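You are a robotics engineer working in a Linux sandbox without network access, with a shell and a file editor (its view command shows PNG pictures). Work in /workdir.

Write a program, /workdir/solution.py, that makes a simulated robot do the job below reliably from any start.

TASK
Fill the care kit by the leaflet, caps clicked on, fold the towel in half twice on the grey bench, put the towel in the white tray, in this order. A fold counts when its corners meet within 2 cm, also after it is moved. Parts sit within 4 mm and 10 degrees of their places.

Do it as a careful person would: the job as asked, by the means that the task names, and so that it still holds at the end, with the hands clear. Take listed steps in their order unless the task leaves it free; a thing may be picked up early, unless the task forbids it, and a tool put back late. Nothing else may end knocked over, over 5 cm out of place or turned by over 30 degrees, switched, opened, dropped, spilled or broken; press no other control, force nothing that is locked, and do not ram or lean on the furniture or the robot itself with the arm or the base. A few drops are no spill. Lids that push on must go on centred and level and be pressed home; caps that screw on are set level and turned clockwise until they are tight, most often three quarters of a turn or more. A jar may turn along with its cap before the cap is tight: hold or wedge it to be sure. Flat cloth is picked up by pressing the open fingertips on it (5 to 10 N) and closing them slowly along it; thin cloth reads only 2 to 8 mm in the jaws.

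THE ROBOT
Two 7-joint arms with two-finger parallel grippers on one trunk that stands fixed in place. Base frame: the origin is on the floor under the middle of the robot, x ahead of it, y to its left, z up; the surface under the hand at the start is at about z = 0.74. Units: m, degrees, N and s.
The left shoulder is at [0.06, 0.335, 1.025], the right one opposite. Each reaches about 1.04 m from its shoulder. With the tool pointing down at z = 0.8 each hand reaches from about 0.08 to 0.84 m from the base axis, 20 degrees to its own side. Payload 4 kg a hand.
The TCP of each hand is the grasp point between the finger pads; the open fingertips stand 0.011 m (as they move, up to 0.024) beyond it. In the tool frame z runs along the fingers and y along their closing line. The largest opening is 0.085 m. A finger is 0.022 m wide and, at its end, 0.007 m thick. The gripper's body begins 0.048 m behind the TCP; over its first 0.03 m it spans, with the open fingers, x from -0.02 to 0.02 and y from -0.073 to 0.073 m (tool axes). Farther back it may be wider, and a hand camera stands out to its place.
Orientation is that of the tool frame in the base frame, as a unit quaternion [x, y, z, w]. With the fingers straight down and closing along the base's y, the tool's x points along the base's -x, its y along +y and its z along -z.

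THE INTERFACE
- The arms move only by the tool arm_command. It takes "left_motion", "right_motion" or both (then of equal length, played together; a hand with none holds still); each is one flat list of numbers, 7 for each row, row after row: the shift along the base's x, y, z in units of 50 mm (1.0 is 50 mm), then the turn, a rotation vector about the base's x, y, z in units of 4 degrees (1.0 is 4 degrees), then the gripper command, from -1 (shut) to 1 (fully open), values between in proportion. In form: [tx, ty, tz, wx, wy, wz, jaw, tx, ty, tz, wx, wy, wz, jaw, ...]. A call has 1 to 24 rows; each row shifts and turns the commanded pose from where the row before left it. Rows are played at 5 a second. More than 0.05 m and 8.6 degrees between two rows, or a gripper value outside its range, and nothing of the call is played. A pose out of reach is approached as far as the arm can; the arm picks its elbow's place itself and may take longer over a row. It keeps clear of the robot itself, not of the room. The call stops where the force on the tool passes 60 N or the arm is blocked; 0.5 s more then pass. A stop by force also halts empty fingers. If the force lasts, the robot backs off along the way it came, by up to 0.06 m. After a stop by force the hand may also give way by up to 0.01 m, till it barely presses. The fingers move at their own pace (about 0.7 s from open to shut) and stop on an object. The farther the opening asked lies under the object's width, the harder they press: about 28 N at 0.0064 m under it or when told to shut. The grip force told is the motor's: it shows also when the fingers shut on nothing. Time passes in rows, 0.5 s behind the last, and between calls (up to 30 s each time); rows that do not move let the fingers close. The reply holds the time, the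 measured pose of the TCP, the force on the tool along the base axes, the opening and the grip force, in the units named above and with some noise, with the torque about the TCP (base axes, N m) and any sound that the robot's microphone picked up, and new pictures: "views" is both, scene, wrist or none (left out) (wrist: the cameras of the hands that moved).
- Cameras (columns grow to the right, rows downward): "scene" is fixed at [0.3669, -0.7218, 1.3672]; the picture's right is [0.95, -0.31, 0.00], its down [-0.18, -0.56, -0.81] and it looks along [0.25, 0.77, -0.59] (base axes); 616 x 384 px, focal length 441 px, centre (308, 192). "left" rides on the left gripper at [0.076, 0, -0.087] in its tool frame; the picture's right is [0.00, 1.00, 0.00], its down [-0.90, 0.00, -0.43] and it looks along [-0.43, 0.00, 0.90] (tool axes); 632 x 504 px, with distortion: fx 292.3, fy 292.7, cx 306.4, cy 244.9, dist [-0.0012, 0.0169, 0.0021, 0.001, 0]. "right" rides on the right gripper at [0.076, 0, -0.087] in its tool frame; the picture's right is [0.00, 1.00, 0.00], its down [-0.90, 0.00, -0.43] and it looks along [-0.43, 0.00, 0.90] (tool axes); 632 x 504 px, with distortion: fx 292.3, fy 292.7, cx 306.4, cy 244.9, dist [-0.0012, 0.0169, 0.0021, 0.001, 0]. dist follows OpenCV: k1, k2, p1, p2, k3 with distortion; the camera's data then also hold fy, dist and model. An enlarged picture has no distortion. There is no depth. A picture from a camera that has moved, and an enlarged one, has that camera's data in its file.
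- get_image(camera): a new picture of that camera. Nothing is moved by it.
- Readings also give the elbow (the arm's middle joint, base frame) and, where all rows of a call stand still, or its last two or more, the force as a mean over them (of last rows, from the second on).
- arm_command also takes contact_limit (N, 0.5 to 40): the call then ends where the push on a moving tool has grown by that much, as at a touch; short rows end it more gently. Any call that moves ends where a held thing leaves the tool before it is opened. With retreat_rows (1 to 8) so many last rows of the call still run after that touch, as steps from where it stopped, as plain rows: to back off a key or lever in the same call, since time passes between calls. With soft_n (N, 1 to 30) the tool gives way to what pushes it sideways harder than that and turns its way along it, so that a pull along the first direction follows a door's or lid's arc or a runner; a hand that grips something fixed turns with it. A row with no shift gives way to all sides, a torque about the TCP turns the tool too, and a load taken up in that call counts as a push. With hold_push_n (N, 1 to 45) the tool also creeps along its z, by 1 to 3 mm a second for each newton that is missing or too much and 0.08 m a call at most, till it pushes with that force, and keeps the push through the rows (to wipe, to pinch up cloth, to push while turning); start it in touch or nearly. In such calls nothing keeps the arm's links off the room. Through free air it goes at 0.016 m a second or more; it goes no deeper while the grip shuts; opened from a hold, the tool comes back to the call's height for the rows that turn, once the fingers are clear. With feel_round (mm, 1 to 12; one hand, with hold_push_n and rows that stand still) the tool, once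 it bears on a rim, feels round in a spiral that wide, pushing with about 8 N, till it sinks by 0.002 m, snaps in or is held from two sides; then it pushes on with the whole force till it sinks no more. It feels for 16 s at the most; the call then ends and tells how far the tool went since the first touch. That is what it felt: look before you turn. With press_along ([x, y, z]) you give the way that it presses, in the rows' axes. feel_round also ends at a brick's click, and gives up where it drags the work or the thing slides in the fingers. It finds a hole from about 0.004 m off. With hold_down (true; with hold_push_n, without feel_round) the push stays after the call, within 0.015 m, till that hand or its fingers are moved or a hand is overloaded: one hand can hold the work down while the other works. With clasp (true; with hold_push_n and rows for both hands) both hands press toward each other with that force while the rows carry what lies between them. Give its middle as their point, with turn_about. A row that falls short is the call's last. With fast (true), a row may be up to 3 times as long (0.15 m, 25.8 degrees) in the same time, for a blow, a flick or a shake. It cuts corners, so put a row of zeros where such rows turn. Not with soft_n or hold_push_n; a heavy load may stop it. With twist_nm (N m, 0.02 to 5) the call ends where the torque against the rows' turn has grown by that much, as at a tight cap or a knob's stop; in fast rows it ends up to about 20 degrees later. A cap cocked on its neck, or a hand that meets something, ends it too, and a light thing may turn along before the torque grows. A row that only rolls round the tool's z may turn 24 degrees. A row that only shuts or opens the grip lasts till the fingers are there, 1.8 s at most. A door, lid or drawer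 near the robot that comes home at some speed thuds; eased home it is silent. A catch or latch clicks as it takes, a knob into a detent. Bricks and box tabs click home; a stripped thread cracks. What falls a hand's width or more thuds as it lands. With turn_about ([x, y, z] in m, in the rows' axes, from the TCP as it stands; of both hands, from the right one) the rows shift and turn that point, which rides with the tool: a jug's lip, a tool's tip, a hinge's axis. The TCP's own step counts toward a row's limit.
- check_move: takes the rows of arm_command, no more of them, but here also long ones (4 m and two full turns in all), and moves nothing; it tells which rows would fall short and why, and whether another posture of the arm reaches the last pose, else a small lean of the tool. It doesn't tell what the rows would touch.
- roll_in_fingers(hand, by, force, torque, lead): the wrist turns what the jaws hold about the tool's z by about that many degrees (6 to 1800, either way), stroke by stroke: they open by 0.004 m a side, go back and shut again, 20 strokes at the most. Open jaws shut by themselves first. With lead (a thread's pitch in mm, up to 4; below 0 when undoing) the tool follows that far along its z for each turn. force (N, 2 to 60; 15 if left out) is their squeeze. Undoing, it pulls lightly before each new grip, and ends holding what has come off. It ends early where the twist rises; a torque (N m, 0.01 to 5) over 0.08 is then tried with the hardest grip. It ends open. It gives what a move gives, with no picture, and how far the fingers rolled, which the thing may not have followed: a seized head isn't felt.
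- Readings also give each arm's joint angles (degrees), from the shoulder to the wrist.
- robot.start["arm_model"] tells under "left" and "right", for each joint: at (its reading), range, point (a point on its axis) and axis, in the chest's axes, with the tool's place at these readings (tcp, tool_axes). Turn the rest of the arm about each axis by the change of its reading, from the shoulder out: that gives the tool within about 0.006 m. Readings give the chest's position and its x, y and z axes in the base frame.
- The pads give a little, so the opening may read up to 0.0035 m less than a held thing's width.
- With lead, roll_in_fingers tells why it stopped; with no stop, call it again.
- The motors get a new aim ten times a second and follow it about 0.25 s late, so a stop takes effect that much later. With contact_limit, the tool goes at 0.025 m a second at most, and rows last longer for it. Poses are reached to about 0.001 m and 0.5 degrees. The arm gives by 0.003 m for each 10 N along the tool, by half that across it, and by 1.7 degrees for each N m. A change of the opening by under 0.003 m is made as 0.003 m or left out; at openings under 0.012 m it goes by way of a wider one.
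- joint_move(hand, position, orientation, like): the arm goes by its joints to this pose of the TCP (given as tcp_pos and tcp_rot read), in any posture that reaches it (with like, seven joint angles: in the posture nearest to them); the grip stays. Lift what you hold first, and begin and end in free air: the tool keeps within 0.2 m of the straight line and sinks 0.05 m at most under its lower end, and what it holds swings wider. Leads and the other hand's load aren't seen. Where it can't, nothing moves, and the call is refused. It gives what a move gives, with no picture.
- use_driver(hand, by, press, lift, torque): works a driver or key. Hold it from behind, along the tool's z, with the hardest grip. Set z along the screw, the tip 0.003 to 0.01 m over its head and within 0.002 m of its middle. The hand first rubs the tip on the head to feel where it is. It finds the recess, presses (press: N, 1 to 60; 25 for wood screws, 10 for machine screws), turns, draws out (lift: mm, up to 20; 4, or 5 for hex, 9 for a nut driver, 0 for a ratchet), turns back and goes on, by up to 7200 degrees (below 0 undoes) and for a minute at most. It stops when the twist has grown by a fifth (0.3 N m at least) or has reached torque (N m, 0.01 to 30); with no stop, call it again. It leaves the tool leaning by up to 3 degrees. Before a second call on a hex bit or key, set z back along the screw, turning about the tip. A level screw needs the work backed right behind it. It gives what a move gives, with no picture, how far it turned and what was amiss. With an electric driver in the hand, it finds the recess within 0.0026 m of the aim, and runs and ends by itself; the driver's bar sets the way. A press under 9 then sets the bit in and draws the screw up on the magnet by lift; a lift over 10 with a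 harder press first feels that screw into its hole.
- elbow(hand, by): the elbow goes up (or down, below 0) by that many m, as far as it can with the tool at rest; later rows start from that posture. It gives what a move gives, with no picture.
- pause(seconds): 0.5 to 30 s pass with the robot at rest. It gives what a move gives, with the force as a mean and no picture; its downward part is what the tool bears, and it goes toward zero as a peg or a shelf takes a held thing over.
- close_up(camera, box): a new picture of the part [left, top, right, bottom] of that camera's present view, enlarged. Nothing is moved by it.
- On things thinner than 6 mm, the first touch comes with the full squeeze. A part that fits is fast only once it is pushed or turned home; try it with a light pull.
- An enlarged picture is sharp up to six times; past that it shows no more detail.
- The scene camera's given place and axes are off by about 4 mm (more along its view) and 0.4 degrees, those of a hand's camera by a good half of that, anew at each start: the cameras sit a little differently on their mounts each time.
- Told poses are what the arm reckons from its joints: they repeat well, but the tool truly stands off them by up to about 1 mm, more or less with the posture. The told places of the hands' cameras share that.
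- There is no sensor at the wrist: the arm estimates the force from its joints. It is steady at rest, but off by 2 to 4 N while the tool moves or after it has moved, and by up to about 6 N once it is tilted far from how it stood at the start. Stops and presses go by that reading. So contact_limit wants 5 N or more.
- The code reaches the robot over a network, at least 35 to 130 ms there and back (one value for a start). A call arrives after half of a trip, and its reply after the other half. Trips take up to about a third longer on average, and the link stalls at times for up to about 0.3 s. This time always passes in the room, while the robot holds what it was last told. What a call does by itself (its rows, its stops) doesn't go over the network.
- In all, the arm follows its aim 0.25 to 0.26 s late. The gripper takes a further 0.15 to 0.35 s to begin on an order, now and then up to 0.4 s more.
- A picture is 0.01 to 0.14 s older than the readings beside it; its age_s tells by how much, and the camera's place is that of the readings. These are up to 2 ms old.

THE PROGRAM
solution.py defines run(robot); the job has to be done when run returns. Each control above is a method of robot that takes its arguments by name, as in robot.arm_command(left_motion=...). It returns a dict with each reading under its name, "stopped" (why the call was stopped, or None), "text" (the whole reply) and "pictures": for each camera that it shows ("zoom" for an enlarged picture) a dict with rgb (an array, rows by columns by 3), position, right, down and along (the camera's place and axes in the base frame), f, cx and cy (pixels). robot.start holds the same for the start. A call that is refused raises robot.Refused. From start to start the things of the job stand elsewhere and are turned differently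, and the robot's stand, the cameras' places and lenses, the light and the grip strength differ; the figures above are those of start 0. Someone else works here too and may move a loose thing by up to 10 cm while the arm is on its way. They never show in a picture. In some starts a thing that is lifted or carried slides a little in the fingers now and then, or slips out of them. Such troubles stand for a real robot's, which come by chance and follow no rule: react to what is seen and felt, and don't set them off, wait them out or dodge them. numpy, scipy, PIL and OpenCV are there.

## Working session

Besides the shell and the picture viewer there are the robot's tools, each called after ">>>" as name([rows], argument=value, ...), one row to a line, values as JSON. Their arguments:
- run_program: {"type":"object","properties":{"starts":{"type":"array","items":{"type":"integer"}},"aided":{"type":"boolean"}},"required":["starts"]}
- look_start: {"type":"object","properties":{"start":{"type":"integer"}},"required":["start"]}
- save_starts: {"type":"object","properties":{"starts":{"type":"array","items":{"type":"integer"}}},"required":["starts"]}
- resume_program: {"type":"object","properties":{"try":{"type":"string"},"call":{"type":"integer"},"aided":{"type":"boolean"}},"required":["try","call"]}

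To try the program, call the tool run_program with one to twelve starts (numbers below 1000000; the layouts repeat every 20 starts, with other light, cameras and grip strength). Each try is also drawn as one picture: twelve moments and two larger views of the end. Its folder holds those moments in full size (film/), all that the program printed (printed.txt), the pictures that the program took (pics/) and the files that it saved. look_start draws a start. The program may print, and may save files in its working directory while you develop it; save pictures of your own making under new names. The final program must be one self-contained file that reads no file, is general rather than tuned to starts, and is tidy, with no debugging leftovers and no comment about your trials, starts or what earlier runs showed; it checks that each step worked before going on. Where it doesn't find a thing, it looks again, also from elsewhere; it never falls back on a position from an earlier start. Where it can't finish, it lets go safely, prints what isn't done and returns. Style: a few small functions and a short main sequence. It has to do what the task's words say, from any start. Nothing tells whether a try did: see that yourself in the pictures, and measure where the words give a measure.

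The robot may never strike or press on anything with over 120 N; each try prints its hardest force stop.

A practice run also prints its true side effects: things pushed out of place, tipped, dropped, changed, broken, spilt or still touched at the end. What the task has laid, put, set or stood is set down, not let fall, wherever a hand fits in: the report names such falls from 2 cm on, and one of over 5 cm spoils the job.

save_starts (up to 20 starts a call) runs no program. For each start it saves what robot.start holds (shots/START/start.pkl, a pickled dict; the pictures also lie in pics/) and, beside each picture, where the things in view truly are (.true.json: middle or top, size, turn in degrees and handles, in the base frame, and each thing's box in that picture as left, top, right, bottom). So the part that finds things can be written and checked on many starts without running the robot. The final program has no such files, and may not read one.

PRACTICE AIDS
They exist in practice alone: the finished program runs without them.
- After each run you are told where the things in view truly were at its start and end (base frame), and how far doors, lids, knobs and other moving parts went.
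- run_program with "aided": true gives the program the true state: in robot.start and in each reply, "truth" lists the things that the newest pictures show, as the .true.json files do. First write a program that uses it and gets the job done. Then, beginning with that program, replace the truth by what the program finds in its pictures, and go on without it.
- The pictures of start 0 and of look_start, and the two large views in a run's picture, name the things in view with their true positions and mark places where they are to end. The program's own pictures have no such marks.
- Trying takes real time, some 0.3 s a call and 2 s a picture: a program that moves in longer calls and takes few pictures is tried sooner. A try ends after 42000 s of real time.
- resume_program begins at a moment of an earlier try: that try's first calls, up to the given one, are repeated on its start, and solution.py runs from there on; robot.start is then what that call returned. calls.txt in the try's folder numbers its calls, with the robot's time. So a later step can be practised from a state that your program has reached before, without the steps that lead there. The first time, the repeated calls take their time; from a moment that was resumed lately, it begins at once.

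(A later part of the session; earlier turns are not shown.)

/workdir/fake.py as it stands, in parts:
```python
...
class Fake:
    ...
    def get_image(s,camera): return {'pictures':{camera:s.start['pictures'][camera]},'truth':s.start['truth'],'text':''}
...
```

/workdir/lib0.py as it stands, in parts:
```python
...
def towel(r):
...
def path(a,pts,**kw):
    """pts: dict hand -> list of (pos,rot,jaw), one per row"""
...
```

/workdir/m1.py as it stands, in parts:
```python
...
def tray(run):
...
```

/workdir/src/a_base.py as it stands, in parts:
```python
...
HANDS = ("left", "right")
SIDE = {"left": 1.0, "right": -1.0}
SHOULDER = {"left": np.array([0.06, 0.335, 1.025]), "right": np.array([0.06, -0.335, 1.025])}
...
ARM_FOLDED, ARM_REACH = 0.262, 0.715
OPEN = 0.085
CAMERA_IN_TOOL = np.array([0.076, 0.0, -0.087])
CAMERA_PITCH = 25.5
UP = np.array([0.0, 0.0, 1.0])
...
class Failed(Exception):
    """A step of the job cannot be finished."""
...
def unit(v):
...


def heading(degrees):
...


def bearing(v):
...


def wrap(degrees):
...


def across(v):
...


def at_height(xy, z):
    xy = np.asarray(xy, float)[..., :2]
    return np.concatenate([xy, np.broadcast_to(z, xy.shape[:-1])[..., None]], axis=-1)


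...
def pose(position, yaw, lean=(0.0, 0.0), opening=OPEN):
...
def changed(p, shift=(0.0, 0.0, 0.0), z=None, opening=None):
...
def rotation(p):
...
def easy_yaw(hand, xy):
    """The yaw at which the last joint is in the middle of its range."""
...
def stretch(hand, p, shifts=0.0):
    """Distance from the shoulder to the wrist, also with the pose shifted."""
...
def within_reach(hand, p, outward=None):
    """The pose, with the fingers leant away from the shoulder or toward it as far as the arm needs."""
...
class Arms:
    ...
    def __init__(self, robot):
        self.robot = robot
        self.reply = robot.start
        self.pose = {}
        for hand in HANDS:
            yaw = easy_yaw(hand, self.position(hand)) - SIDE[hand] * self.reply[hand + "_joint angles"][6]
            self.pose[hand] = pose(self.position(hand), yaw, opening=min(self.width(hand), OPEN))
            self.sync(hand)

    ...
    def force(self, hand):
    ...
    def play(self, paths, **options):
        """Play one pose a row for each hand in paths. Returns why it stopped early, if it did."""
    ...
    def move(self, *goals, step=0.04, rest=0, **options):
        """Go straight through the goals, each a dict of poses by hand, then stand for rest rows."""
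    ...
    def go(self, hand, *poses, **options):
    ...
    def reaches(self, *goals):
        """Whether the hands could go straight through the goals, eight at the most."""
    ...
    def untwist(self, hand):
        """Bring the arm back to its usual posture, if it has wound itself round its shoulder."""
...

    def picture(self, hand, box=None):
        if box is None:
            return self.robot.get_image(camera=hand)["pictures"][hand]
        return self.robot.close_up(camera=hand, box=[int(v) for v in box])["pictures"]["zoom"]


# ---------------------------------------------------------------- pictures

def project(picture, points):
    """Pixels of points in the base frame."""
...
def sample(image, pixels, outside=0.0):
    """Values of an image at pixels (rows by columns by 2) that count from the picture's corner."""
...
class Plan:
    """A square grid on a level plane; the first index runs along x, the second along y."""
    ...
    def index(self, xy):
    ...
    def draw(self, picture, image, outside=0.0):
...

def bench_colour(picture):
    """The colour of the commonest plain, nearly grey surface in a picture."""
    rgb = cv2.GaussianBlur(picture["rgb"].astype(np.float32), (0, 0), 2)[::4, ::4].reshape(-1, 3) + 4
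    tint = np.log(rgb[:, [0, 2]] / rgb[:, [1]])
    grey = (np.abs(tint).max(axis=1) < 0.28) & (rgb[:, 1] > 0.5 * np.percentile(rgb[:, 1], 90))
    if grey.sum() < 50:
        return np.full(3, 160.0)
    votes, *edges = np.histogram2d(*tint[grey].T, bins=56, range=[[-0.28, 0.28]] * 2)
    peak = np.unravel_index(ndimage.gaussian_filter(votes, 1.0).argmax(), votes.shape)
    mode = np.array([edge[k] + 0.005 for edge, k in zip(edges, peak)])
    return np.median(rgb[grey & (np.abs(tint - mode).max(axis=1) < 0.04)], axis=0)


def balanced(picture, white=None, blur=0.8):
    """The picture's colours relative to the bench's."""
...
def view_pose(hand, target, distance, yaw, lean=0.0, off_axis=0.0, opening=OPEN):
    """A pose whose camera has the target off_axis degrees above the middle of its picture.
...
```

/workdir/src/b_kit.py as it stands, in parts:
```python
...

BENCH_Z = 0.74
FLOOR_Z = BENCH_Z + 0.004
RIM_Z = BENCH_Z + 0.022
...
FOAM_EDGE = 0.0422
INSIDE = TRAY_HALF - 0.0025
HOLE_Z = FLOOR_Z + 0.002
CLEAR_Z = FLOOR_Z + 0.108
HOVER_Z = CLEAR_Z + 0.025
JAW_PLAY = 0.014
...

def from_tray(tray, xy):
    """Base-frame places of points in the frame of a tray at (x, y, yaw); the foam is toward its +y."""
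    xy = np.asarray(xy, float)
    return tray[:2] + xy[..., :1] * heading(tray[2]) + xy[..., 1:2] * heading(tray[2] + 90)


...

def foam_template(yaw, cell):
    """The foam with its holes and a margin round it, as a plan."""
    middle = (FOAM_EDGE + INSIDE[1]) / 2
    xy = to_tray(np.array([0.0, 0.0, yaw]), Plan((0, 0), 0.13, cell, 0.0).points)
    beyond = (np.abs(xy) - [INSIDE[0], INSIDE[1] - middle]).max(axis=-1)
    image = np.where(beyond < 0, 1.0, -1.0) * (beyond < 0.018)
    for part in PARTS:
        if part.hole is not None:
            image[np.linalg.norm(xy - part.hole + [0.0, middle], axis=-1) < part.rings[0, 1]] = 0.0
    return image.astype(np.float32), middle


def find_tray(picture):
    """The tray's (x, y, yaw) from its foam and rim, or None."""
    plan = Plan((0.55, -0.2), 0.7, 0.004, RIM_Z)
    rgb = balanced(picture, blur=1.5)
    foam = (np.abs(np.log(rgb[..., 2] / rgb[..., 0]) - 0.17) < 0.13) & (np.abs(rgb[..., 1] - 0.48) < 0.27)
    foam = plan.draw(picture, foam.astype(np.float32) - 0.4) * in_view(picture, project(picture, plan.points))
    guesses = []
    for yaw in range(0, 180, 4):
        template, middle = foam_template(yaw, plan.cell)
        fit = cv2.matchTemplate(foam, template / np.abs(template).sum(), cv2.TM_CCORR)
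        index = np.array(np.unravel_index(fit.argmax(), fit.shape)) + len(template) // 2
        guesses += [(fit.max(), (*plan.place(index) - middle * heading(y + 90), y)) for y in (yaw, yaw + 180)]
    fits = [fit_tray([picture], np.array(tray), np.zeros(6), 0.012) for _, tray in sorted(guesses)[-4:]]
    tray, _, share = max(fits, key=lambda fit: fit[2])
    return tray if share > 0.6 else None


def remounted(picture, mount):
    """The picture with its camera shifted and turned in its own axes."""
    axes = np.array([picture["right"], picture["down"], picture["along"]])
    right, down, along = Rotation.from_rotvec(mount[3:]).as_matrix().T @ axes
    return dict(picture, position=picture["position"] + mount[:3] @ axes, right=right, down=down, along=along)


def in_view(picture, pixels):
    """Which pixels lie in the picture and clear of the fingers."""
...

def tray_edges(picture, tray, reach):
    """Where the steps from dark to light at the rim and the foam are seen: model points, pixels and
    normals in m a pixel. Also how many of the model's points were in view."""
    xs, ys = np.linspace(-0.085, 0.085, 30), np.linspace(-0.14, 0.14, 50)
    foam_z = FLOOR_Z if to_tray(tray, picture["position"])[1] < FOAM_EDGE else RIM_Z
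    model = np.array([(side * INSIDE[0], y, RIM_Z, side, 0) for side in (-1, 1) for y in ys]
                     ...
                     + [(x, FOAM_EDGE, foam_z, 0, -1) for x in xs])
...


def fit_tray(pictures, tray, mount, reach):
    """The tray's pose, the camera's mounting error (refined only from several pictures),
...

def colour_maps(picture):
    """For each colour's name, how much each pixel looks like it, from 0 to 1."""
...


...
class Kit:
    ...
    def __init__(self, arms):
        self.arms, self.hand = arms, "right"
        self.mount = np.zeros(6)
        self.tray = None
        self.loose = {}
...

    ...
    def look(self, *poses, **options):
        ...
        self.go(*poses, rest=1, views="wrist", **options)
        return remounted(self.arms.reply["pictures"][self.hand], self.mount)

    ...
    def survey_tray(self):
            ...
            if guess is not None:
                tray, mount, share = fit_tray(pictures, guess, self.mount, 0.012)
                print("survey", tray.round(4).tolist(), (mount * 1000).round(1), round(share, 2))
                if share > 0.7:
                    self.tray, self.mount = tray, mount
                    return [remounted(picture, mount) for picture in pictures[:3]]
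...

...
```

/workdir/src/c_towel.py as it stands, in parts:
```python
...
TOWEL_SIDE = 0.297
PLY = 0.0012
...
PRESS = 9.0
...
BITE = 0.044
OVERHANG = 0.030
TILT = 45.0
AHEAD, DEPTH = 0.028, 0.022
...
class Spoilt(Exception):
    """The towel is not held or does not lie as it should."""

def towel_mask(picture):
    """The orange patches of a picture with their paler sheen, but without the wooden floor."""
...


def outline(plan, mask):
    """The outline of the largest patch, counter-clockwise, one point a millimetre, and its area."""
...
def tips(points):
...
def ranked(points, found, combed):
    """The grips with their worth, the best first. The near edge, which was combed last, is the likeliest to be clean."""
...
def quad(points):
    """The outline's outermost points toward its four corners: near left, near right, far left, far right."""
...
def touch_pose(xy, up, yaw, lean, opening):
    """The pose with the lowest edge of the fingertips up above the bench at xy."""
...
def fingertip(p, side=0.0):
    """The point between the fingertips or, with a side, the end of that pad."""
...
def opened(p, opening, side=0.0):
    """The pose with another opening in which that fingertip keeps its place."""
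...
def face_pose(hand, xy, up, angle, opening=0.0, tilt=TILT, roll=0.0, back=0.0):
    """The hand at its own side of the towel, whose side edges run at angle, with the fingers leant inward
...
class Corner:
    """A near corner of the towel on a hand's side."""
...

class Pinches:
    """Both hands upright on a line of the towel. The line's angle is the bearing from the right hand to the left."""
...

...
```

View /workdir/viz/a.png

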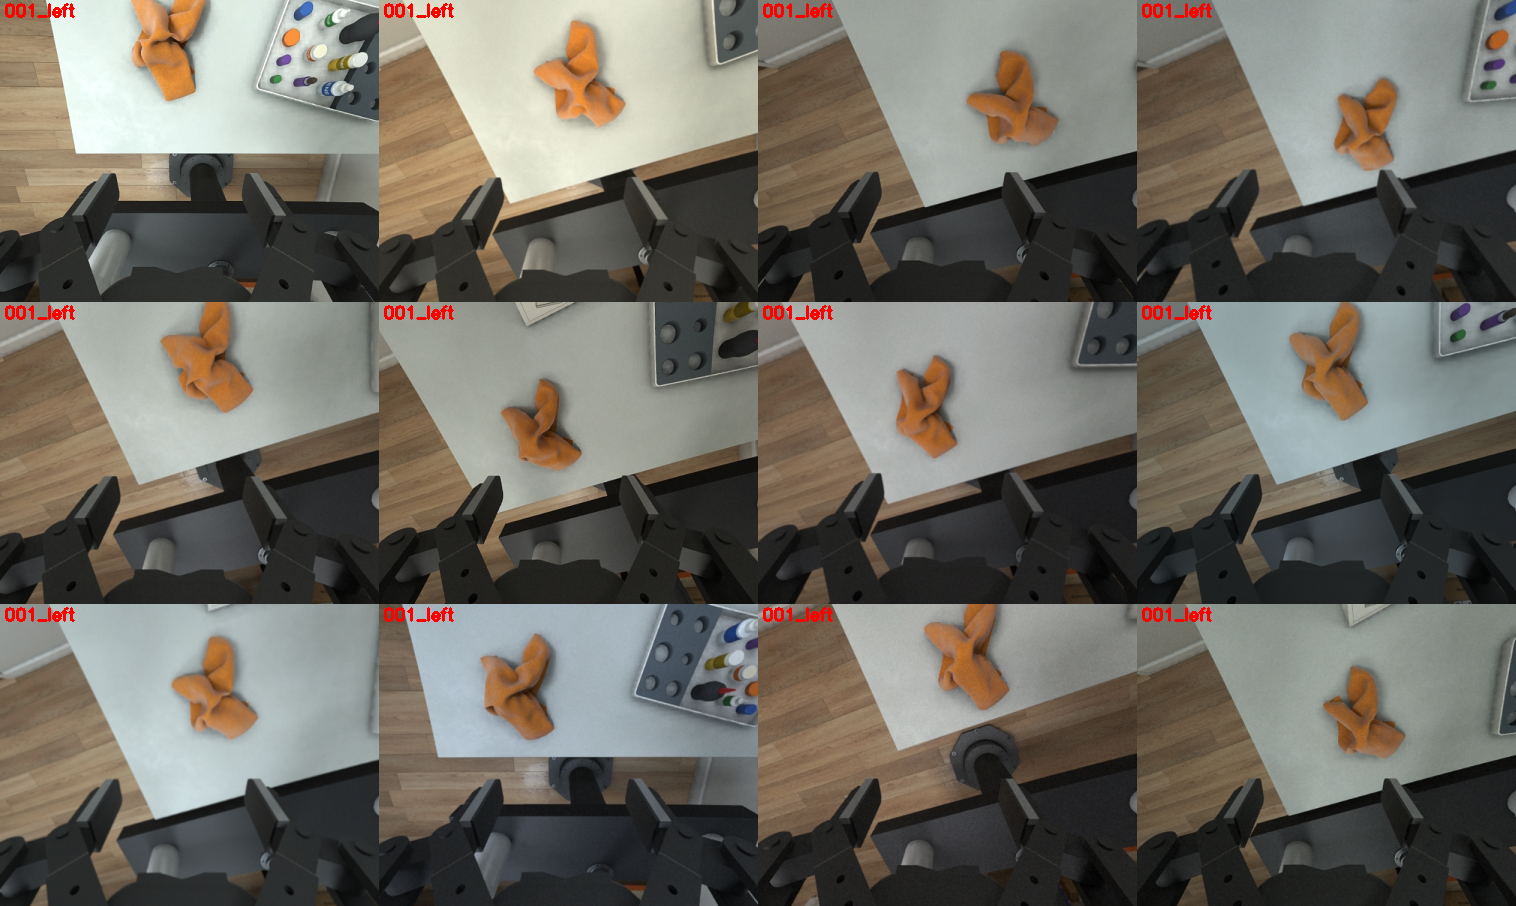

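```bash
cd /workdir && cp src/c_towel.py old_c_towel7.py && cp src/b_kit.py old_b_kit1.py && cp src/a_base.py old_a_base1.py && python3 - <<'E'
import re
a=open('src/a_base.py').read(); b=open('src/b_kit.py').read()
# move the frame helpers and the edge fit to the base, for tray and bench alike
def cut(text,start,end):
    i=text.index(start); j=text.index(end,i); return text[:i]+text[j:],text[i:j]
b,_=cut(b,'def from_tray(','def foam_template(')
b,rem=cut(b,'def remounted(','def tray_edges(')
b,_=cut(b,'def tray_edges(','def colour_maps(')
b=b.replace('def find_tray(','''def tray_edges(tray, camera):
    """The steps from dark to light at the rim and the foam."""
    xs, ys = np.linspace(-0.085, 0.085, 30), np.linspace(-0.14, 0.14, 50)
    foam_z = FLOOR_Z if to_frame(tray, camera)[1] < FOAM_EDGE else RIM_Z
    return ([(side * INSIDE[0], y, RIM_Z, side, 0) for side in (-1, 1) for y in ys]
            + [(x, side * INSIDE[1], RIM_Z, 0, side) for side in (-1, 1) for x in xs]
            + [(x, FOAM_EDGE, foam_z, 0, -1) for x in xs])


def find_tray(''')
b=b.replace('from_tray','from_frame').replace('to_tray','to_frame').replace('fit_tray(','fit_edges(tray_edges, ')
b=b.replace('BENCH_Z = 0.74\n','').replace('        self.mount = np.zeros(6)\n','')
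b=b.replace('return remounted(self.arms.reply["pictures"][self.hand], self.mount)','return self.arms.seen(self.hand)')
b=b.replace('guess, self.mount, 0.012','guess, self.arms.mount[self.hand], 0.012').replace('self.tray, self.mount = tray, mount','self.tray, self.arms.mount[self.hand] = tray, mount')
b=b.replace('HOLE_Z = FLOOR_Z + 0.002\n','HOLE_Z = FLOOR_Z + 0.002\nPOCKET = np.array([0.0, (FOAM_EDGE - INSIDE[1]) / 2])\n')
a=a.replace('OPEN = 0.085\n','OPEN = 0.085\nBENCH_Z = 0.74\n')
a=a.replace('''def at_height(xy, z):''','''def from_frame(frame, xy):
    """Base-frame places of points that are given in a frame (x, y, yaw)."""
    xy = np.asarray(xy, float)
    return frame[:2] + xy[..., :1] * heading(frame[2]) + xy[..., 1:2] * heading(frame[2] + 90)


def to_frame(frame, xy):
    return (np.asarray(xy)[..., :2] - frame[:2]) @ np.array([heading(frame[2]), heading(frame[2] + 90)]).T


def at_height(xy, z):''')
a=a.replace('        self.pose = {}\n','        self.pose = {}\n        self.mount = {hand: np.zeros(6) for hand in HANDS}\n')
i=a.index('    def picture(self, hand, box=None):'); j=a.index('# ---------------------------------------------------------------- pictures')
a=a[:i]+'''    def seen(self, hand):
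        """The hand's picture from the end of the last move."""
        picture = self.reply.get("pictures", {}).get(hand) or self.robot.get_image(camera=hand)["pictures"][hand]
        return remounted(picture, self.mount[hand])

    def close_up(self, hand, picture, point, half):
        """An enlarged picture of what lies within half of a point in the hand's present picture."""
        size = np.clip(half * picture["f"] / np.linalg.norm(point - picture["position"]), 40, 200) * np.array([1.25, 1.0])
        middle = np.clip(project(picture, point), size, picture["rgb"].shape[1::-1] - size)
        reply = self.robot.close_up(camera=hand, box=[int(v) for v in (*middle - size, *middle + size)])
        return remounted(reply["pictures"]["zoom"], self.mount[hand])


'''+a[j:]
a=a.replace('def bench_colour(',rem+'''def steps_seen(picture, frame, model, reach):
    """Where the steps from dark to light of a model (rows of x, y, z and the way to the light side) are seen:
    model points, pixels and normals in m a pixel. Also how many of the model's points were in view."""
    model = np.array(model)
    points = at_height(from_frame(frame, model), model[:, 2])
    outward = at_height(from_frame(frame * [0, 0, 1], model[:, 3:]), 0.0)
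    offsets = np.linspace(-reach, reach, 41)
    lines = project(picture, points[:, None] + offsets[:, None] * outward[:, None])
    rise = np.gradient(sample(cv2.GaussianBlur(picture["rgb"].mean(axis=2), (0, 0), 0.7), lines), offsets, axis=1)
    peak = rise.argmax(axis=1)
    weight = np.maximum(rise - 0.5 * rise.max(axis=1, keepdims=True), 0) * (np.abs(offsets - offsets[peak, None]) < 0.0015)
    found = points + outward * (weight @ offsets / (weight.sum(axis=1) + 1e-9))[:, None]
    pixels = project(picture, found)
    tangent = project(picture, found + 0.001 * np.cross(outward, UP)) - pixels
    scale = np.linalg.norm(found - picture["position"], axis=1) / picture["f"] / (np.linalg.norm(tangent, axis=1) + 1e-9)
    visible = in_view(picture, lines).all(axis=1)
    seen = visible & (peak > 1) & (peak < 39) & (rise.max(axis=1) > 12 * np.percentile(picture["rgb"][::8, ::8], 80))
    return model[seen, :3], pixels[seen], (tangent[:, ::-1] * [-1, 1] * scale[:, None])[seen], visible.sum()


def fit_edges(model_of, pictures, frame, mount, reach):
    """The frame of a thing with straight edges, the camera's mounting error (refined only from
    several pictures), and the share of the edges in view that agree with them."""
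    steps = np.diag([0.001, 0.001, 0.4, 0.001, 0.001, 0.001, 0.003, 0.003, 0.003])[:9 if len(pictures) > 1 else 3]
    state = np.r_[frame, mount]
    for width in (reach, max(reach / 2, 0.003), 0.003, 0.002):
        edges = [steps_seen(remounted(p, state[3:]), state[:3], model_of(state[:3], p["position"]), width) for p in pictures]

        def gaps(trial):
            return 1000 * np.concatenate([
                ((project(remounted(picture, trial[3:]), at_height(from_frame(trial, model), model[:, 2])) - pixels) * normals).sum(axis=1)
                for picture, (model, pixels, normals, _) in zip(pictures, edges)])

        def misfit(change):
            trial, soft = state + change @ steps, 200 * width
            return np.r_[soft * np.arctan(gaps(trial) / soft), 0.2 * change[:3], 500 * trial[3:6], 400 * trial[6:]]

        state = state + least_squares(misfit, np.zeros(len(steps)), max_nfev=15).x @ steps
    return state[:3], state[3:], np.sum(np.abs(gaps(state)) < 1.5) / (sum(edge[3] for edge in edges) + 15)


def bench_colour(''')
open('src/a_base.py','w').write(a); open('src/b_kit.py','w').write(b)

c=open('src/c_towel.py').read()
head=c[:c.index('class Pinches:')]
head=head.replace('OVERHANG = 0.030','OVERHANG = 0.022').replace('TILT = 45.0','TILT, FLAT = 45.0, 72.0')
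head=head.replace('def towel_mask(','''def bench_edges(corner, camera):
    """The bench's front and left edges, from the corner where they meet; from outside, its side would confuse."""
    x, y = to_frame(corner, camera)
    run = np.linspace(0.01, 0.4, 60)
    return [(0, -s, BENCH_Z, 1, 0) for s in run[:60 if x > 0 else 1]] + [(s, 0, BENCH_Z, 0, -1) for s in run[:60 if y < 0 else 1]]


def find_bench(picture):
    """The bench's front left corner as a frame, or None."""
    plan = Plan((0.4, 0.3), 0.45, 0.004, BENCH_Z)
    pale = np.clip((plan.draw(picture, balanced(picture)[..., 2].copy()) - 0.55) / 0.25, 0, 1)
    clear = ndimage.minimum_filter(in_view(picture, project(picture, plan.points)), 7)
    front, left = [clear * sign * ndimage.gaussian_filter(pale, 1.0, order=order) for sign, order in ((1, (1, 0)), (-1, (0, 1)))]
    strength = np.minimum(ndimage.uniform_filter1d(front, 31, axis=1, origin=15), ndimage.uniform_filter1d(left, 31, axis=0, origin=-15))
    return np.r_[plan.place(np.unravel_index(strength.argmax(), strength.shape)), 0.0] if strength.max() > 0.1 else None


def towel_mask(''')
open('src/c_towel.py','w').write(head.rstrip()+'\n')
E
cat > src/d_fold.py <<'E'


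class Pinches:
    """Both hands upright on a line of the towel. The line's angle is the bearing from the right hand to the left."""
    length = TOWEL_SIDE - BITE

    def __init__(self, centre, angle, span, end_centre):
        self.span, self.turn, self.room = span, {}, 0.155
        for hand in HANDS:
            ends = [(a, easy_yaw(hand, self.point(hand, c, a))) for c, a in ((centre, angle), (end_centre, 90))]
            twist = {turn: max(abs(a + turn - easy) for a, easy in ends) for turn in range(-360, 541, 180)}
            outward = [turn for turn in twist if (turn % 360 == 180) == (hand == "left") and twist[turn] < 140]
            turn = min(outward or twist, key=twist.get)
            self.turn[hand] = min([turn + skew for skew in (0, 15, -15, 30, -30, 45, -45)], key=lambda t: max(
                18, np.linalg.norm(self.leant(hand, self.point(hand, centre, angle), 0.0, angle + t, np.zeros(2), BITE)[4:6])))
            self.room = self.room if outward else 0.22

    def point(self, hand, centre, angle):
        return centre + SIDE[hand] * self.span / 2 * heading(angle)

    @staticmethod
    def leant(hand, xy, up, yaw, lean, opening):
        """The pose, leant further as the arm's reach needs; open fingertips stay level."""
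        away = unit(xy - SHOULDER[hand][:2])
        p = within_reach(hand, touch_pose(xy, up, yaw, lean, opening), heading(yaw) * np.sign(heading(yaw) @ away) if opening else away)
        return touch_pose(xy, up, yaw, p[4:6], opening)

    def poses(self, centre, angle, up, opening=0.0, tilt=(0.0, 0.0)):
        """The hands lean apart as they need room."""
        apart = np.clip((self.room - self.span) * 160, 0, 18)
        return {h: self.leant(h, self.point(h, centre, angle), up, angle + turn,
                              tilt - SIDE[h] * apart * heading(angle + turn) * np.sign(heading(turn)[0]), opening)
                for h, turn in self.turn.items()}

    def hanging(self, x, y, up):
        return self.poses(np.array([x, y - 0.4 * max(0.26 - self.span, 0.0)]), 90, up, tilt=X * np.clip((x - 0.26) * 200, -20, 0))


def reachable_face_pose(hand, xy, up, angle, tilt, roll, back=0.0):
    """A shut hand's face pose, leant backward or forward as far as the arm needs."""
    options = [face_pose(hand, xy, up, angle, 0.0, tilt, roll, back + more) for more in sorted(range(-20, 40), key=abs)]
    return next((p for p in options if ARM_FOLDED + 0.01 < stretch(hand, p) < ARM_REACH), options[0])


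class Faces:
    """Both hands on the corners of an edge, which they hold from the sides by its faces.
    For each hand, off tells how much farther ahead and inward than usual it has got hold."""
    length = TOWEL_SIDE - AHEAD
    span = TOWEL_SIDE - 2 * DEPTH - 0.012

    def __init__(self, off):
        self.off = off

    def poses(self, centre, angle, up, turned):
        """The hands roll, so that the towel leaves them ahead (turned 0) or downward (turned 1)."""
        poses = {}
        for hand in HANDS:
            xy = centre + SIDE[hand] * (self.span / 2 - self.off[hand][1]) * heading(angle)
            p = reachable_face_pose(hand, xy, up, angle - 90, TILT + 10 * turned, 80 * turned, 8 * turned)
            poses[hand] = changed(p, rotation(p).apply([self.off[hand][0], 0.0, 0.0]))
        return poses

    def hanging(self, x, y, up):
        return self.poses(np.array([x, y]), 90, up, 1.0)


def laying_way(centre, angle):
    """Poses of the right hand, which holds the folded towel by its corners, from over a place till it lies there."""
    diagonal = heading(angle + 45)
    end = Corner("right", centre - 0.107 * diagonal, angle).point(DEPTH, DEPTH)
    way = [reachable_face_pose("right", end + 0.18 * along * diagonal, 0.017 + 0.168 * rise, angle + 45 * turned, 38 + 7 * turned, 90 * turned)
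           for along, rise, turned in ((1.0, 1.65, 1.0), (1.0, 1.0, 1.0), (0.7, 0.8, 0.85), (0.4, 0.58, 0.55), (0.15, 0.3, 0.2), (0.0, 0.0, 0.0))]
    return [{"right": p} for p in way]


class Towel:
    def __init__(self, arms):
        self.arms = arms
        self.front = self.left = self.spot = None

    def note(self, tag):
        pass

    def cheat(self, what, value):
        return value

    # ------------------------------------------------------------ looking

    def view(self, target, distance, yaw, lean=9.0, off_axis=16.5, outward=None, **others):
        """The left hand's picture of a place on the bench."""
        p = within_reach("left", view_pose("left", at_height(target, BENCH_Z), distance, yaw, lean, off_axis), outward)
        self.arms.move({"left": p, **others}, step=0.05, rest=1, views="wrist")
        return self.arms.seen("left")

    def survey_bench(self):
        """Measure the bench's front and left edges, and the left camera's mounting."""
        for target, yaw in (((0.42, 0.28), 270), ((0.35, 0.25), 180), ((0.45, 0.5), 270), ((0.45, 0.1), 270)):
            pictures = [self.view(target, 0.52, yaw)]
            guess = find_bench(pictures[0])
            if guess is None:
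                continue
            pictures += [self.view(guess[:2] + place, 0.26, yaw, 0, 20, X)
                         for place, yaw in (((0.14, -0.05), 270), ((0.07, -0.1), 180), ((0.14, -0.06), 90))]
            corner, mount, share = fit_edges(bench_edges, [dict(p, rgb=p["rgb"][..., 2:].repeat(3, axis=2)) for p in pictures],
                                             guess, np.zeros(6), 0.012)
            print("bench", corner.round(4).tolist(), (mount * 1000).round(1), round(share, 2))
            if share > 0.6:
                self.arms.mount["left"] = mount
                self.front, self.left = from_frame(corner, [0.0, -0.15])[0], from_frame(corner, [0.12, 0.0])[1]
                self.spot = np.array([np.clip(0.36, self.front + 0.035, self.front + 0.085) + TOWEL_SIDE / 2, self.left - 0.17])
                return
        raise Failed("the bench's edges were not found")

    def look(self, centre, room=0.0):
        """Outline and area of the towel, seen from above."""
        yaw = min((180, 270), key=lambda y: abs(y - self.arms.pose["left"][3]))
        picture = self.view(centre, 0.45, yaw, right=pose([0.48, min(centre[1] - 0.38, -0.25) - room, BENCH_Z + 0.28], 205))
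        self.arms.untwist("right")
        plan = Plan(centre, 0.35, 0.001, BENCH_Z + 0.004)
        return outline(plan, plan.draw(picture, towel_mask(picture)))

    def tip_near(self, picture, place, inward, reach):
        """The outermost tip near a place, or None."""
        plan = Plan(place, 0.16, 0.001, BENCH_Z + 0.003)
        points = outline(plan, plan.draw(picture, towel_mask(picture)))[0]
        found = [t for t in tips(points) if t.inward @ inward > 0.7 and np.linalg.norm(t.place - place) < reach]
        print("   corner", [((t.place * 1000).round().tolist(), round(t.angle), round(float(t.quality), 2)) for t in found])
        return min(found, key=lambda t: t.place @ inward, default=None)

    def find(self, corner, reach):
        """The corner as it is seen from straight above."""
        picture = self.view(corner.point(0.02, 0.02), 0.24, 270, 0, 20, X)
        tip = self.tip_near(picture, corner.place, heading(corner.angle - SIDE[corner.hand] * 45), reach)
        self.note("find")
        if tip is None:
            raise Spoilt("a corner is not where it should be")
        return Corner(corner.hand, tip.place, wrap(bearing(tip.inward) + SIDE[corner.hand] * 45))

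    # ------------------------------------------------------------ handling cloth

    def sweep(self, poses, opening, sides):
        """Work the fingers slowly to an opening while one fingertip of each hand keeps its place."""
        paths = {}
        for h, p in poses.items():
            steps = int(abs(opening - p[6]) / 0.007) + 1
            gaps = p[6] + np.clip(np.arange(-1, steps + 2) / steps, 0, 1) * (opening - p[6])
            sway = 0.0006 * rotation(p).apply([1.0, 0.0, 0.0])
            paths[h] = [changed(opened(p, gaps[k], sides[h]), sway * (k % 2), opening=gaps[k + 1]) for k in range(steps + 2)]
        if self.arms.play(paths):
            self.arms.move({h: path[-1] for h, path in paths.items()}, rest=2)

    def press(self, poses, force):
        """Set the fingertips down. Returns the poses in which they press with that force."""
        arms = self.arms
        arms.move({h: changed(p, 0.025 * UP) for h, p in poses.items()}, step=0.025, rest=2)
        free = {h: arms.force(h)[2] for h in poses}
        poses = {h: changed(p, -(0.001 + 0.0003 * force) * UP) for h, p in poses.items()}
        arms.move({h: changed(p, 0.012 * UP) for h, p in poses.items()}, poses, step=0.02, rest=2)
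        return {h: changed(p, np.clip((arms.force(h)[2] - free[h] - force) * 0.0003, -0.003, 0.006) * UP) for h, p in poses.items()}

    def glide(self, *goals, speed=0.02, rest=0, **options):
        """Move through the goals with a gentle start and stop, so that the towel does not swing."""
        hands = list(goals[0])
        nodes = np.array([[self.arms.pose[h] for h in hands]] + [[goal[h] for h in hands] for goal in goals])
        spans = np.abs(np.diff(nodes, axis=0))
        cost = np.maximum(np.linalg.norm(spans[..., :3], axis=-1) / speed,
                          (spans[..., 3] + np.linalg.norm(spans[..., 4:6], axis=-1)) / 8).max(axis=1)
        run = np.r_[0, np.cumsum(cost + 1e-6)]
        pace = np.r_[np.convolve(np.ones(int(np.ceil(run[-1]))), np.ones(4) / 4), np.zeros(rest)]
        reached = np.cumsum(pace) / pace.sum() * run[-1]
        return self.arms.play({h: [np.array([np.interp(r, run, column) for column in nodes[:, k].T]) for r in reached]
                               for k, h in enumerate(hands)}, **options)

    def gripping(self, hand):
        return self.arms.pose[hand][6] == 0.0 and self.arms.width(hand) > 0.0005

    def carry(self, *goals, **options):
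        """Glide with the towel in every hand that moves."""
        why = self.glide(*goals, **options)
        if why or not all(map(self.gripping, goals[0])):
            raise Spoilt(why or "the towel is not in the fingers")

    def let_go(self, hands, opening):
        """Open the fingers, draw them back and go up."""
        arms = self.arms
        arms.move({h: changed(arms.pose[h], opening=opening) for h in hands}, rest=1)
        back = {h: changed(arms.pose[h], -0.04 * rotation(arms.pose[h]).apply(UP)) for h in hands}
        arms.move(back, {h: within_reach(h, changed(p, 0.05 * UP)) for h, p in back.items()}, step=0.025)

    def withdraw(self, uppers, rise=0.003):
        """Lift the upper fingers, which are on these sides, and draw the lower ones out from under the towel."""
        arms = self.arms
        self.sweep({h: arms.pose[h] for h in uppers}, 0.018, {h: -side for h, side in uppers.items()})
        back = {h: changed(arms.pose[h], at_height(-0.035 * unit(arms.pose[h][4:6]), rise)) for h in uppers}
        arms.move(back, step=0.012)
        arms.move({h: changed(p, 0.08 * UP) for h, p in back.items()}, rest=1, views="wrist")
        self.note("off")

    def put_down(self):
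        """Lay whatever the hands still hold down in the middle of the free part of the bench, and go up."""
        arms = self.arms
        shut = [h for h in HANDS if arms.pose[h][6] == 0.0]
        held = [h for h in shut if self.gripping(h)]
        if held:
            ends = np.mean([fingertip(arms.pose[h]) for h in held], axis=0)
            shift = at_height(self.spot - ends[:2], 0.0)
            self.glide(*[{h: within_reach(h, changed(arms.pose[h], step)) for h in shut} for step in (
                0.04 * UP, shift - 0.06 * np.r_[X, 0.0] + 0.04 * UP, shift + np.r_[0.06 * X, BENCH_Z + 0.05 - ends[2]])], speed=0.03)
        if shut:
            self.let_go(shut, 0.05)

    def slide(self, corner, x, layers, **followers):
        """Push the towel along with the left hand's open fingertips, till the corner sticks out over the left edge."""
        arms = self.arms
        goal, yaw = Corner("left", np.array([x, self.left + OVERHANG]), 0.0), 270 if corner.angle < 45 else 90
        start, end = [within_reach("left", touch_pose(c.point(0.06, 0.048), layers * PLY, yaw + c.angle, (0.0, 0.0), OPEN), heading(c.angle))
                      for c in (corner, goal)]
        arms.go("left", changed(start, 0.1 * UP), step=0.05)
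        arms.untwist("left")
        pressed = self.press({"left": start}, 6.0)["left"]
        self.glide({"left": pressed, **{h: arms.pose[h] for h in followers}},
                   {"left": changed(end, pressed[:3] - start[:3]), **followers}, speed=0.015)
        arms.go("left", changed(end, 0.02 * UP), changed(end, 0.08 * UP), step=0.03)
        self.note("slid")
        return goal

    def take_left(self, x):
        """The left hand, held nearly flat, gets a finger under what sticks out over the left edge, and shuts on it."""
        arms = self.arms

        def under(out, up, tilt=FLAT):
            return face_pose("left", np.array([x, self.left + out]), up, 0.0, 0.055, tilt)

        arms.go("left", under(0.05, 0.09, 40), under(0.06, 0.03), under(0.045, -0.022), step=0.04)
        arms.go("left", under(0.005, -0.022), under(0.005, 0.009), under(OVERHANG - DEPTH - 0.002, 0.01), step=0.012, rest=1, views="wrist")
        self.note("under")
        self.sweep({"left": arms.pose["left"]}, 0.0, {"left": -1.0})
        arms.go("left", changed(arms.pose["left"], 0.006 * UP), rest=1, views="wrist")
        self.note("gripped")
        if not self.gripping("left"):
            raise Spoilt("the left hand missed the towel")

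    def take_right(self, corner, flap=0.07, lean=35.0, droop=65.0, up=0.075):
        """The left hand pinches the right side edge up, and the right hand shuts on the corner that then hangs free."""
        arms = self.arms
        yaw, inset = 270 + corner.angle, 0.028
        pinch = touch_pose(corner.point(flap + BITE / 2, inset), PLY, yaw, (0.0, 0.0), BITE)
        lifted = touch_pose(corner.point(flap - 0.005, inset), up, yaw, -lean * heading(corner.angle + 90), 0.0)
        grip = face_pose("right", corner.place, 0.0, corner.angle, 0.0, 55, -droop)
        grip = changed(grip, fingertip(lifted) + rotation(grip).apply([AHEAD - flap, 0.0, DEPTH - inset]) - fingertip(grip))
        arms.move({"left": changed(pinch, 0.08 * UP), "right": changed(grip, rotation(grip).apply(-0.11 * UP) + 0.04 * UP, opening=0.055)}, step=0.05)
        arms.untwist("right")
        self.sweep(self.press({"left": pinch}, PRESS), 0.0, {"left": -1.0})
        self.carry({"left": lifted})
        arms.move({"left": lifted, "right": changed(grip, rotation(grip).apply(-0.05 * UP), opening=0.055)}, step=0.025, rest=1, views="wrist")
        self.note("flank")
        grip = self.cheat("flank", grip)
        arms.go("right", changed(grip, opening=0.055), step=0.015, rest=1, views="wrist")
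        self.note("round")
        arms.go("right", grip, rest=1)
        self.note("rightgrip")
        self.let_go(["left"], 0.04)
        self.carry({"right": face_pose("right", corner.point(AHEAD - 0.01, DEPTH + 0.01), 0.022, corner.angle)})

    # ------------------------------------------------------------ spreading

    def raised(self, hold, centre, angle):
        """The way up from two pinches to where the towel hangs free."""
        top = np.array([self.front + 0.08, self.spot[1]])
        return [hold.poses(centre + share * (top - centre), angle + share * (90 - angle), up)
                for share, up in ((0.3, 0.16), (0.65, 0.26))] + [hold.hanging(*top, hold.length + 0.047)]

    def approach(self, hold, centre, angle):
        """The way to just above two pinches."""
        poses = hold.poses(centre, angle, 0.1, BITE)
        return {h: within_reach(h, changed(p, at_height(0.03 * SIDE[h] * heading(angle), 0.08))) for h, p in poses.items()}, poses

    def choose_grip(self, options, skip):
        """The best pair of tips that the hands can take and lay out, after skipping so many."""
        usable = []
        for worth, grip in options[:12]:
            centre, angle, span, _ = grip.line()
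            hold = Pinches(centre, angle, span, self.spot)
            ok = self.arms.reaches(*self.approach(hold, centre, angle), hold.poses(centre, angle, 0.0, BITE), *self.raised(hold, centre, angle))
            print("option", round(worth, 2), (centre * 1000).round().tolist(), round(angle), round(span, 3), hold.turn, ok)
            usable += [(grip, hold)] * ok
            if len(usable) > skip:
                break
        if not usable:
            raise Failed("the towel shows no edge that the hands can take")
        return usable[-1]

    def comb(self, hold):
        """Pull the hanging towel taut between the hands, and draw it onto the bench over the front edge."""
        arms, y, top = self.arms, self.spot[1], hold.length + 0.047
        self.note("lifted")
        before = hold.span - np.linalg.norm(fingertip(arms.pose["left"]) - fingertip(arms.pose["right"]))
        hold.span += 0.12
        arms.move(hold.hanging(self.front + 0.08, y, top), step=0.005, contact_limit=5)
        hold.span = before + np.linalg.norm(fingertip(arms.pose["left"]) - fingertip(arms.pose["right"])) - 0.005
        print("span", round(hold.span, 3))
        self.carry(hold.hanging(self.front + 0.06, y, top))
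        self.carry(*[hold.hanging(self.front + x, y, up) for x, up in ((-0.035, top - 0.02), (-0.035, top - 0.11), (0.12, 0.09))],
                   hold.hanging(self.spot[0] - TOWEL_SIDE / 2 + hold.length - 0.015, y, 0.055), rest=1)
        self.note("drawn")

    def lay_out(self, grip, hold):
        """Pinch the towel up by two tips, comb it and let go. The inner fingers keep their place as they shut."""
        arms = self.arms
        above, near = self.approach(hold, *grip.line()[:2])
        arms.move(above, step=0.05)
        for hand in HANDS:
            arms.untwist(hand)
        arms.move(near, step=0.05, rest=2, views="wrist")
        grip.ends = {h: t.quality > 0.1 and self.tip_near(arms.seen(h), t.place, t.inward, 0.015) or t for h, t in grip.ends.items()}
        centre, angle, hold.span, inward = grip.line()
        poses = self.press(hold.poses(centre, angle, PLY / 2, BITE, inward * np.degrees(PLY / BITE)), PRESS)
        self.sweep(poses, 0.0, {h: np.sign(rotation(p).apply([0.0, 1.0, 0.0])[:2] @ inward) for h, p in poses.items()})
        self.note("shut")
        hold.span -= 0.008
        self.carry(hold.poses(centre + inward * BITE / 2, angle, 0.04), speed=0.02)
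        self.carry(*self.raised(hold, centre, angle), speed=0.04)
        self.comb(hold)
        self.glide(hold.hanging(arms.pose["left"][0] + 0.02, self.spot[1], 0.005), rest=1)
        self.let_go(HANDS, 0.06)

    def spread(self, centre):
        """Lay the towel out till its near edge is clean. Returns that edge's corners."""
        best, stalled, combed = 0.0, 0, False
        for _ in range(3):
            points, area = self.look(centre)
            self.note(f"look area {area:.4f}")
            centre, best, stalled = self.spot, max(best, area), 0 if area > best + 0.003 or area > 0.078 else stalled + 1
            found = [t for t in tips(points) if t.place[0] > self.front + 0.003 and t.place[1] < self.left - 0.003]
            print([((t.place * 1000).round().tolist(), round(t.angle), round(float(t.quality), 2)) for t in found if t.angle < 125])
            options = ranked(points, found, combed)
            for worth, grip in options:
                if worth > 3 and grip.way > 0 and abs(grip.line()[1] - 90) < 30:
                    return [Corner(h, t.place, bearing(t.inward) + SIDE[h] * 45) for h, t in grip.ends.items()]
            try:
                self.lay_out(*self.choose_grip(options, stalled // 2 % 2))
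                combed = True
            except Spoilt as trouble:
                print("SPOILT", trouble)
                self.put_down()
                combed = False
        raise Failed("the towel could not be spread out")

    # ------------------------------------------------------------ folding

    def take_edge(self, left, right, **variant):
        """Take the near corners by their faces, and lift the towel."""
        arms = self.arms
        x = max(left.place[0], 0.31, self.front + 0.05)
        goal = self.slide(left, x, 1)
        self.take_right(self.find(Corner("right", goal.place + right.place - left.place, right.angle), 0.09), **variant)
        left = self.find(goal, 0.07)
        off = self.cheat("right off", np.zeros(2))
        x = max(left.place[0], 0.31, self.front + 0.04)
        self.slide(left, x, 1, right=face_pose("right", np.array([x + AHEAD, self.left + OVERHANG - TOWEL_SIDE + 0.045]), 0.022, 0.0))
        self.take_left(x + AHEAD)
        hold = Faces({"left": self.cheat("left off", np.zeros(2)), "right": off})
        ends = [fingertip(arms.pose[h])[:2] for h in HANDS]
        centre, angle, top = np.mean(ends, axis=0), bearing(ends[0] - ends[1]), np.array([self.front + 0.08, self.spot[1]])
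        self.carry(hold.poses(centre, angle, 0.04, 0.0), rest=1, views="wrist")
        self.note("held")
        self.carry(*[hold.poses(centre + share * (top - centre), angle + share * (90 - angle), up, turned)
                     for share, up, turned in ((0.3, 0.16, 0.8), (1.0, hold.length + 0.047, 1.0))], speed=0.04)
        return hold

    def first_fold(self, hold, height=0.85):
        """Lay the far edge, which the hands hold, onto the near one."""
        arms = self.arms
        near = {h: fingertip(arms.pose[h])[:2] + (0.035 - hold.length) * X + SIDE[h] * 0.01 * Y for h in HANDS}
        radius, hold.span = TOWEL_SIDE / 2 - AHEAD, TOWEL_SIDE - 2 * DEPTH - 0.005

        def arc(turn):
            line = near["left"] - near["right"]
            ahead = AHEAD + radius * (1 + heading(turn)[0])
            return hold.poses((near["left"] + near["right"]) / 2 - ahead * across(unit(line)), bearing(line),
                              0.011 + height * radius * heading(turn)[1], np.interp(turn, [75, 170], [1.0, 0.0]))

        for turns, reach in (((45, 60, 75, 90), 0.05), ((105, 120, 135), 0.03), ((150, 165), 0.02)):
            self.carry(*map(arc, turns), rest=1, views="wrist")
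            self.note("arc")
            seen = {h: self.tip_near(arms.seen(h), near[h], unit(X - SIDE[h] * Y), reach) for h in HANDS}
            near = self.cheat("near", {h: seen[h].place if seen[h] else near[h] for h in HANDS})
        self.carry(arc(180), speed=0.01, rest=1, views="wrist")
        self.note("landed")
        self.withdraw(SIDE)

    def second_fold(self, ahead=0.04):
        """Push the left end over the bench's edge, grip it there and lay it onto the right end. Returns the corners' place."""
        arms = self.arms
        corners = quad(self.look(self.spot - 0.075 * X, 0.3)[0])
        self.note("FOLD1")
        print("quad", (corners * 1000).round().tolist())
        angle = bearing(corners[0] - corners[1]) - 90
        left = self.find(Corner("left", corners[0], angle), 0.03)
        left = self.slide(Corner("left", left.place, angle), left.place[0], 2)
        self.take_left(left.place[0] + ahead)
        start, near = fingertip(arms.pose["left"])[:2], left.place - (TOWEL_SIDE - 0.008) * Y

        def arc(turn):
            angle = bearing(left.place - near) - 90
            goal = Corner("right", near, angle).point(ahead, DEPTH + 0.002)
            return {"left": face_pose("left", start + (goal - start) * (1 - heading(turn)[0]) / 2, 0.014 + 0.105 * heading(turn)[1],
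                                      angle * turn / 180, 0.0, np.clip(90 - turn, -40, FLAT))}

        for turns, reach in ((range(15, 106, 15), 0.06), ((120, 135, 150), 0.03)):
            self.carry(*map(arc, turns), rest=1, views="wrist")
            self.note("arc2")
            seen = self.tip_near(arms.seen("left"), near, unit(X + Y), reach)
            near = self.cheat("stack", seen.place if seen else near)
        self.carry(arc(165), arc(180), speed=0.012, rest=1, views="wrist")
        self.note("over")
        self.withdraw({"left": -1.0})
        return near

    def pick_folded(self, near):
        """Turn the folded towel's corners out over the left edge, lift it by them and pass it to the right hand."""
        arms, ahead = self.arms, 0.046
        corners = self.find(Corner("right", near, 0.0), 0.03)
        self.note("FOLD2")
        self.take_left(self.slide(Corner("left", corners.place, corners.angle + 90), max(corners.place[0], self.front + 0.05), 4).place[0] + ahead)
        start, top = fingertip(arms.pose["left"])[:2], np.array([max(0.4, self.front + 0.12), self.left - 0.22])
        self.carry(*[{"left": face_pose("left", start + share * (top - start), up, 0.0, 0.0, tilt, roll)}
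                     for share, up, tilt, roll in ((0.1, 0.08, 55, 20), (0.35, 0.19, 45, 70), (1.0, 0.29, 45, 90))], speed=0.03)
        grip = face_pose("right", top, 0.29, 0.0, 0.0, 45, 90)
        grip = changed(grip, rotation(grip).apply([0.002, 0.0, DEPTH + 0.002 - ahead]))
        arms.go("right", changed(grip, rotation(grip).apply(-0.07 * UP), opening=0.06), step=0.05, rest=1, views="wrist")
        self.note("offered")
        arms.untwist("right")
        arms.go("right", changed(grip, opening=0.06), step=0.02, rest=1)
        arms.go("right", grip, rest=1, views="wrist")
        self.note("both")
        if not self.gripping("right"):
            raise Spoilt("the right hand missed the towel")
        self.let_go(["left"], 0.03)
        arms.go("left", changed(arms.pose["left"], 0.08 * np.r_[Y, 0.0]))
        self.note("passed")

    def lay_in(self, tray):
        """Lay the towel that hangs in the right hand into the tray's empty part, the hand clear of the foam's side."""
        arms, centre = self.arms, from_frame(tray, POCKET)
        easy = easy_yaw("right", centre)
        ways = [laying_way(centre, easy - 157 + wrap(tray[2] + side - easy + 157)) for side in (0, 90, -90)]

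        def strain(way):
            poses = [goal["right"] for goal in way]
            return max(abs(stretch("right", p) - 0.48) for p in poses) + max(abs(p[3] - easy) for p in poses) / 1500

        print("ways", [round(strain(way), 2) for way in ways])
        way = next((way for way in sorted(ways, key=strain) if arms.reaches(*way)), None)
        if way is None:
            raise Spoilt("the tray is out of reach")
        self.carry(way[0], speed=0.03, rest=2)
        self.note("overtray")
        self.carry(*way[1:], speed=0.018, rest=1)
        self.note("laid")
        self.withdraw({"right": -1.0}, 0.016)
E
./build.sh && python3 -c "import sol" && cat fake.py smoke_towel.py exp_kit2.py
```

```text
"""Kinematic stand-in for smoke tests: python3 fake.py START"""
import sys,os,pickle,json,runpy,numpy as np,copy
from scipy.spatial.transform import Rotation as R
class Fake:
    class Refused(Exception): pass
    def __init__(s,n):
        s.start=pickle.load(open(f'/workdir/shots/{n}/start.pkl','rb'))
        s.start['truth']=[t for c in('scene','left','right') for t in json.load(open(f'/workdir/shots/{n}/pics/000_{c}.true.json'))['things']]
        s.r={k:v for k,v in s.start.items() if k!='arm_model'}; s.r['stopped']=None; s.n=0
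    def arm_command(s,**k):
        r=dict(s.r); s.n+=1
        for h in('left','right'):
            if h+'_motion' not in k: continue
            rows=np.array(k[h+'_motion']).reshape(-1,7); assert 1<=len(rows)<=24
            lim=3 if k.get('fast') else 1
            p=np.array(r[h+'_tcp_pos']); q=R.from_quat(r[h+'_tcp_rot'])
            for w in rows:
                assert np.linalg.norm(w[:3])<=lim*1.0001 and np.linalg.norm(w[3:6])*4<=lim*8.6 and abs(w[6])<=1,w
                p=p+w[:3]*.05; q=R.from_rotvec(w[3:6]*4,degrees=True)*q
            r[h+'_tcp_pos']=p.round(4).tolist(); r[h+'_tcp_rot']=q.as_quat().tolist(); r[h+'_gripper_width']=max((w[6]+1)/2*.085,.0016)
        r['t']+=len(rows)*.2+.5; s.r=r; return r
    def check_move(s,**k):
        for h in('left','right'):
            if h+'_motion' in k: assert len(k[h+'_motion'])<=24*7
        return {'text':'every row is in reach'}
    def joint_move(s,hand,position,orientation,like):
        s.r=dict(s.r); s.r[hand+'_tcp_pos']=position; s.r[hand+'_tcp_rot']=orientation; return s.r
    def pause(s,seconds): return s.r
    def elbow(s,**k): return s.r
    def get_image(s,camera): return {'pictures':{camera:s.start['pictures'][camera]},'truth':s.start['truth'],'text':''}
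    def close_up(s,camera,box): return {'pictures':{'zoom':s.start['pictures'][camera]},'truth':s.start['truth'],'text':''}
if __name__=='__main__':
    n=int(sys.argv[1]); os.makedirs(f'/tmp/fake_start{n}',exist_ok=True); os.chdir(f'/tmp/fake_start{n}')
    f=Fake(n); runpy.run_path('/workdir/solution.py')['run'](f); print('calls',f.n,'t',f.r['t'])
import sys; sys.path.insert(0,'/workdir'); import os
import numpy as np, fake, sol, dev, exp_towel7 as ex
from sol import *
for n in (10,7,18,6):
    os.makedirs(f'/tmp/fake_start{n}',exist_ok=True); os.chdir(f'/tmp/fake_start{n}')
    f=fake.Fake(n); dev.LOG=open('log.txt','w')
    def mask_look(self,centre,room=0.,real=Towel.look):
        real(self,centre,room); st=self.__dict__.setdefault('k',0); self.k+=1
        w,h=(0.295,0.295) if st<1 else (0.15,0.3) if st<3 else (0.15,0.15) if st<6 else (0.295,0.295)
        plan=Plan(centre,0.35,0.001,0.74); d=np.abs(plan.points[...,:2]-centre); self.m=(plan,((d[...,0]<w/2)&(d[...,1]<h/2)).astype(float))
        return outline(*self.m)
    if n==10:
        Towel.look=mask_look; ex.shot=lambda *a:None; Towel.cheat=lambda s,n:n
        def near(self,h,p,i,r):
            t=tips(outline(*self.m)[0])[0]; t.place=p; t.inward=i; return t
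        Towel.tip_near=near
        play=Arms.play
        def p(self,paths,**o):
            if o.get('contact_limit'): paths={h:v[:3] for h,v in paths.items()}
            for h,v in paths.items():
                for q in v:
                    L=stretch(h,q)
                    if L<0.255 or L>0.722: worst.append((h,q.round(2).tolist(),round(L,3)))
            return play(self,paths,**o)
        Arms.play=p
    worst=[]
    ex.run(f)
    __import__("builtins").print(n,f.n,round(f.r['t']),len(worst),worst[::max(len(worst)//5,1)])
import sys; sys.path.insert(0,'/workdir')
import sol, dev, json, re, kd
from sol import *
dev.install(sol)
def run(robot):
    arms=Arms(robot); kit=Kit(arms)
    dev.watch(robot,arms)
    try: kit.fill(); dev.log('KIT DONE',arms.reply['t'])
    except Failed as e: print('failed',e); dev.log('FAILED',e)
```

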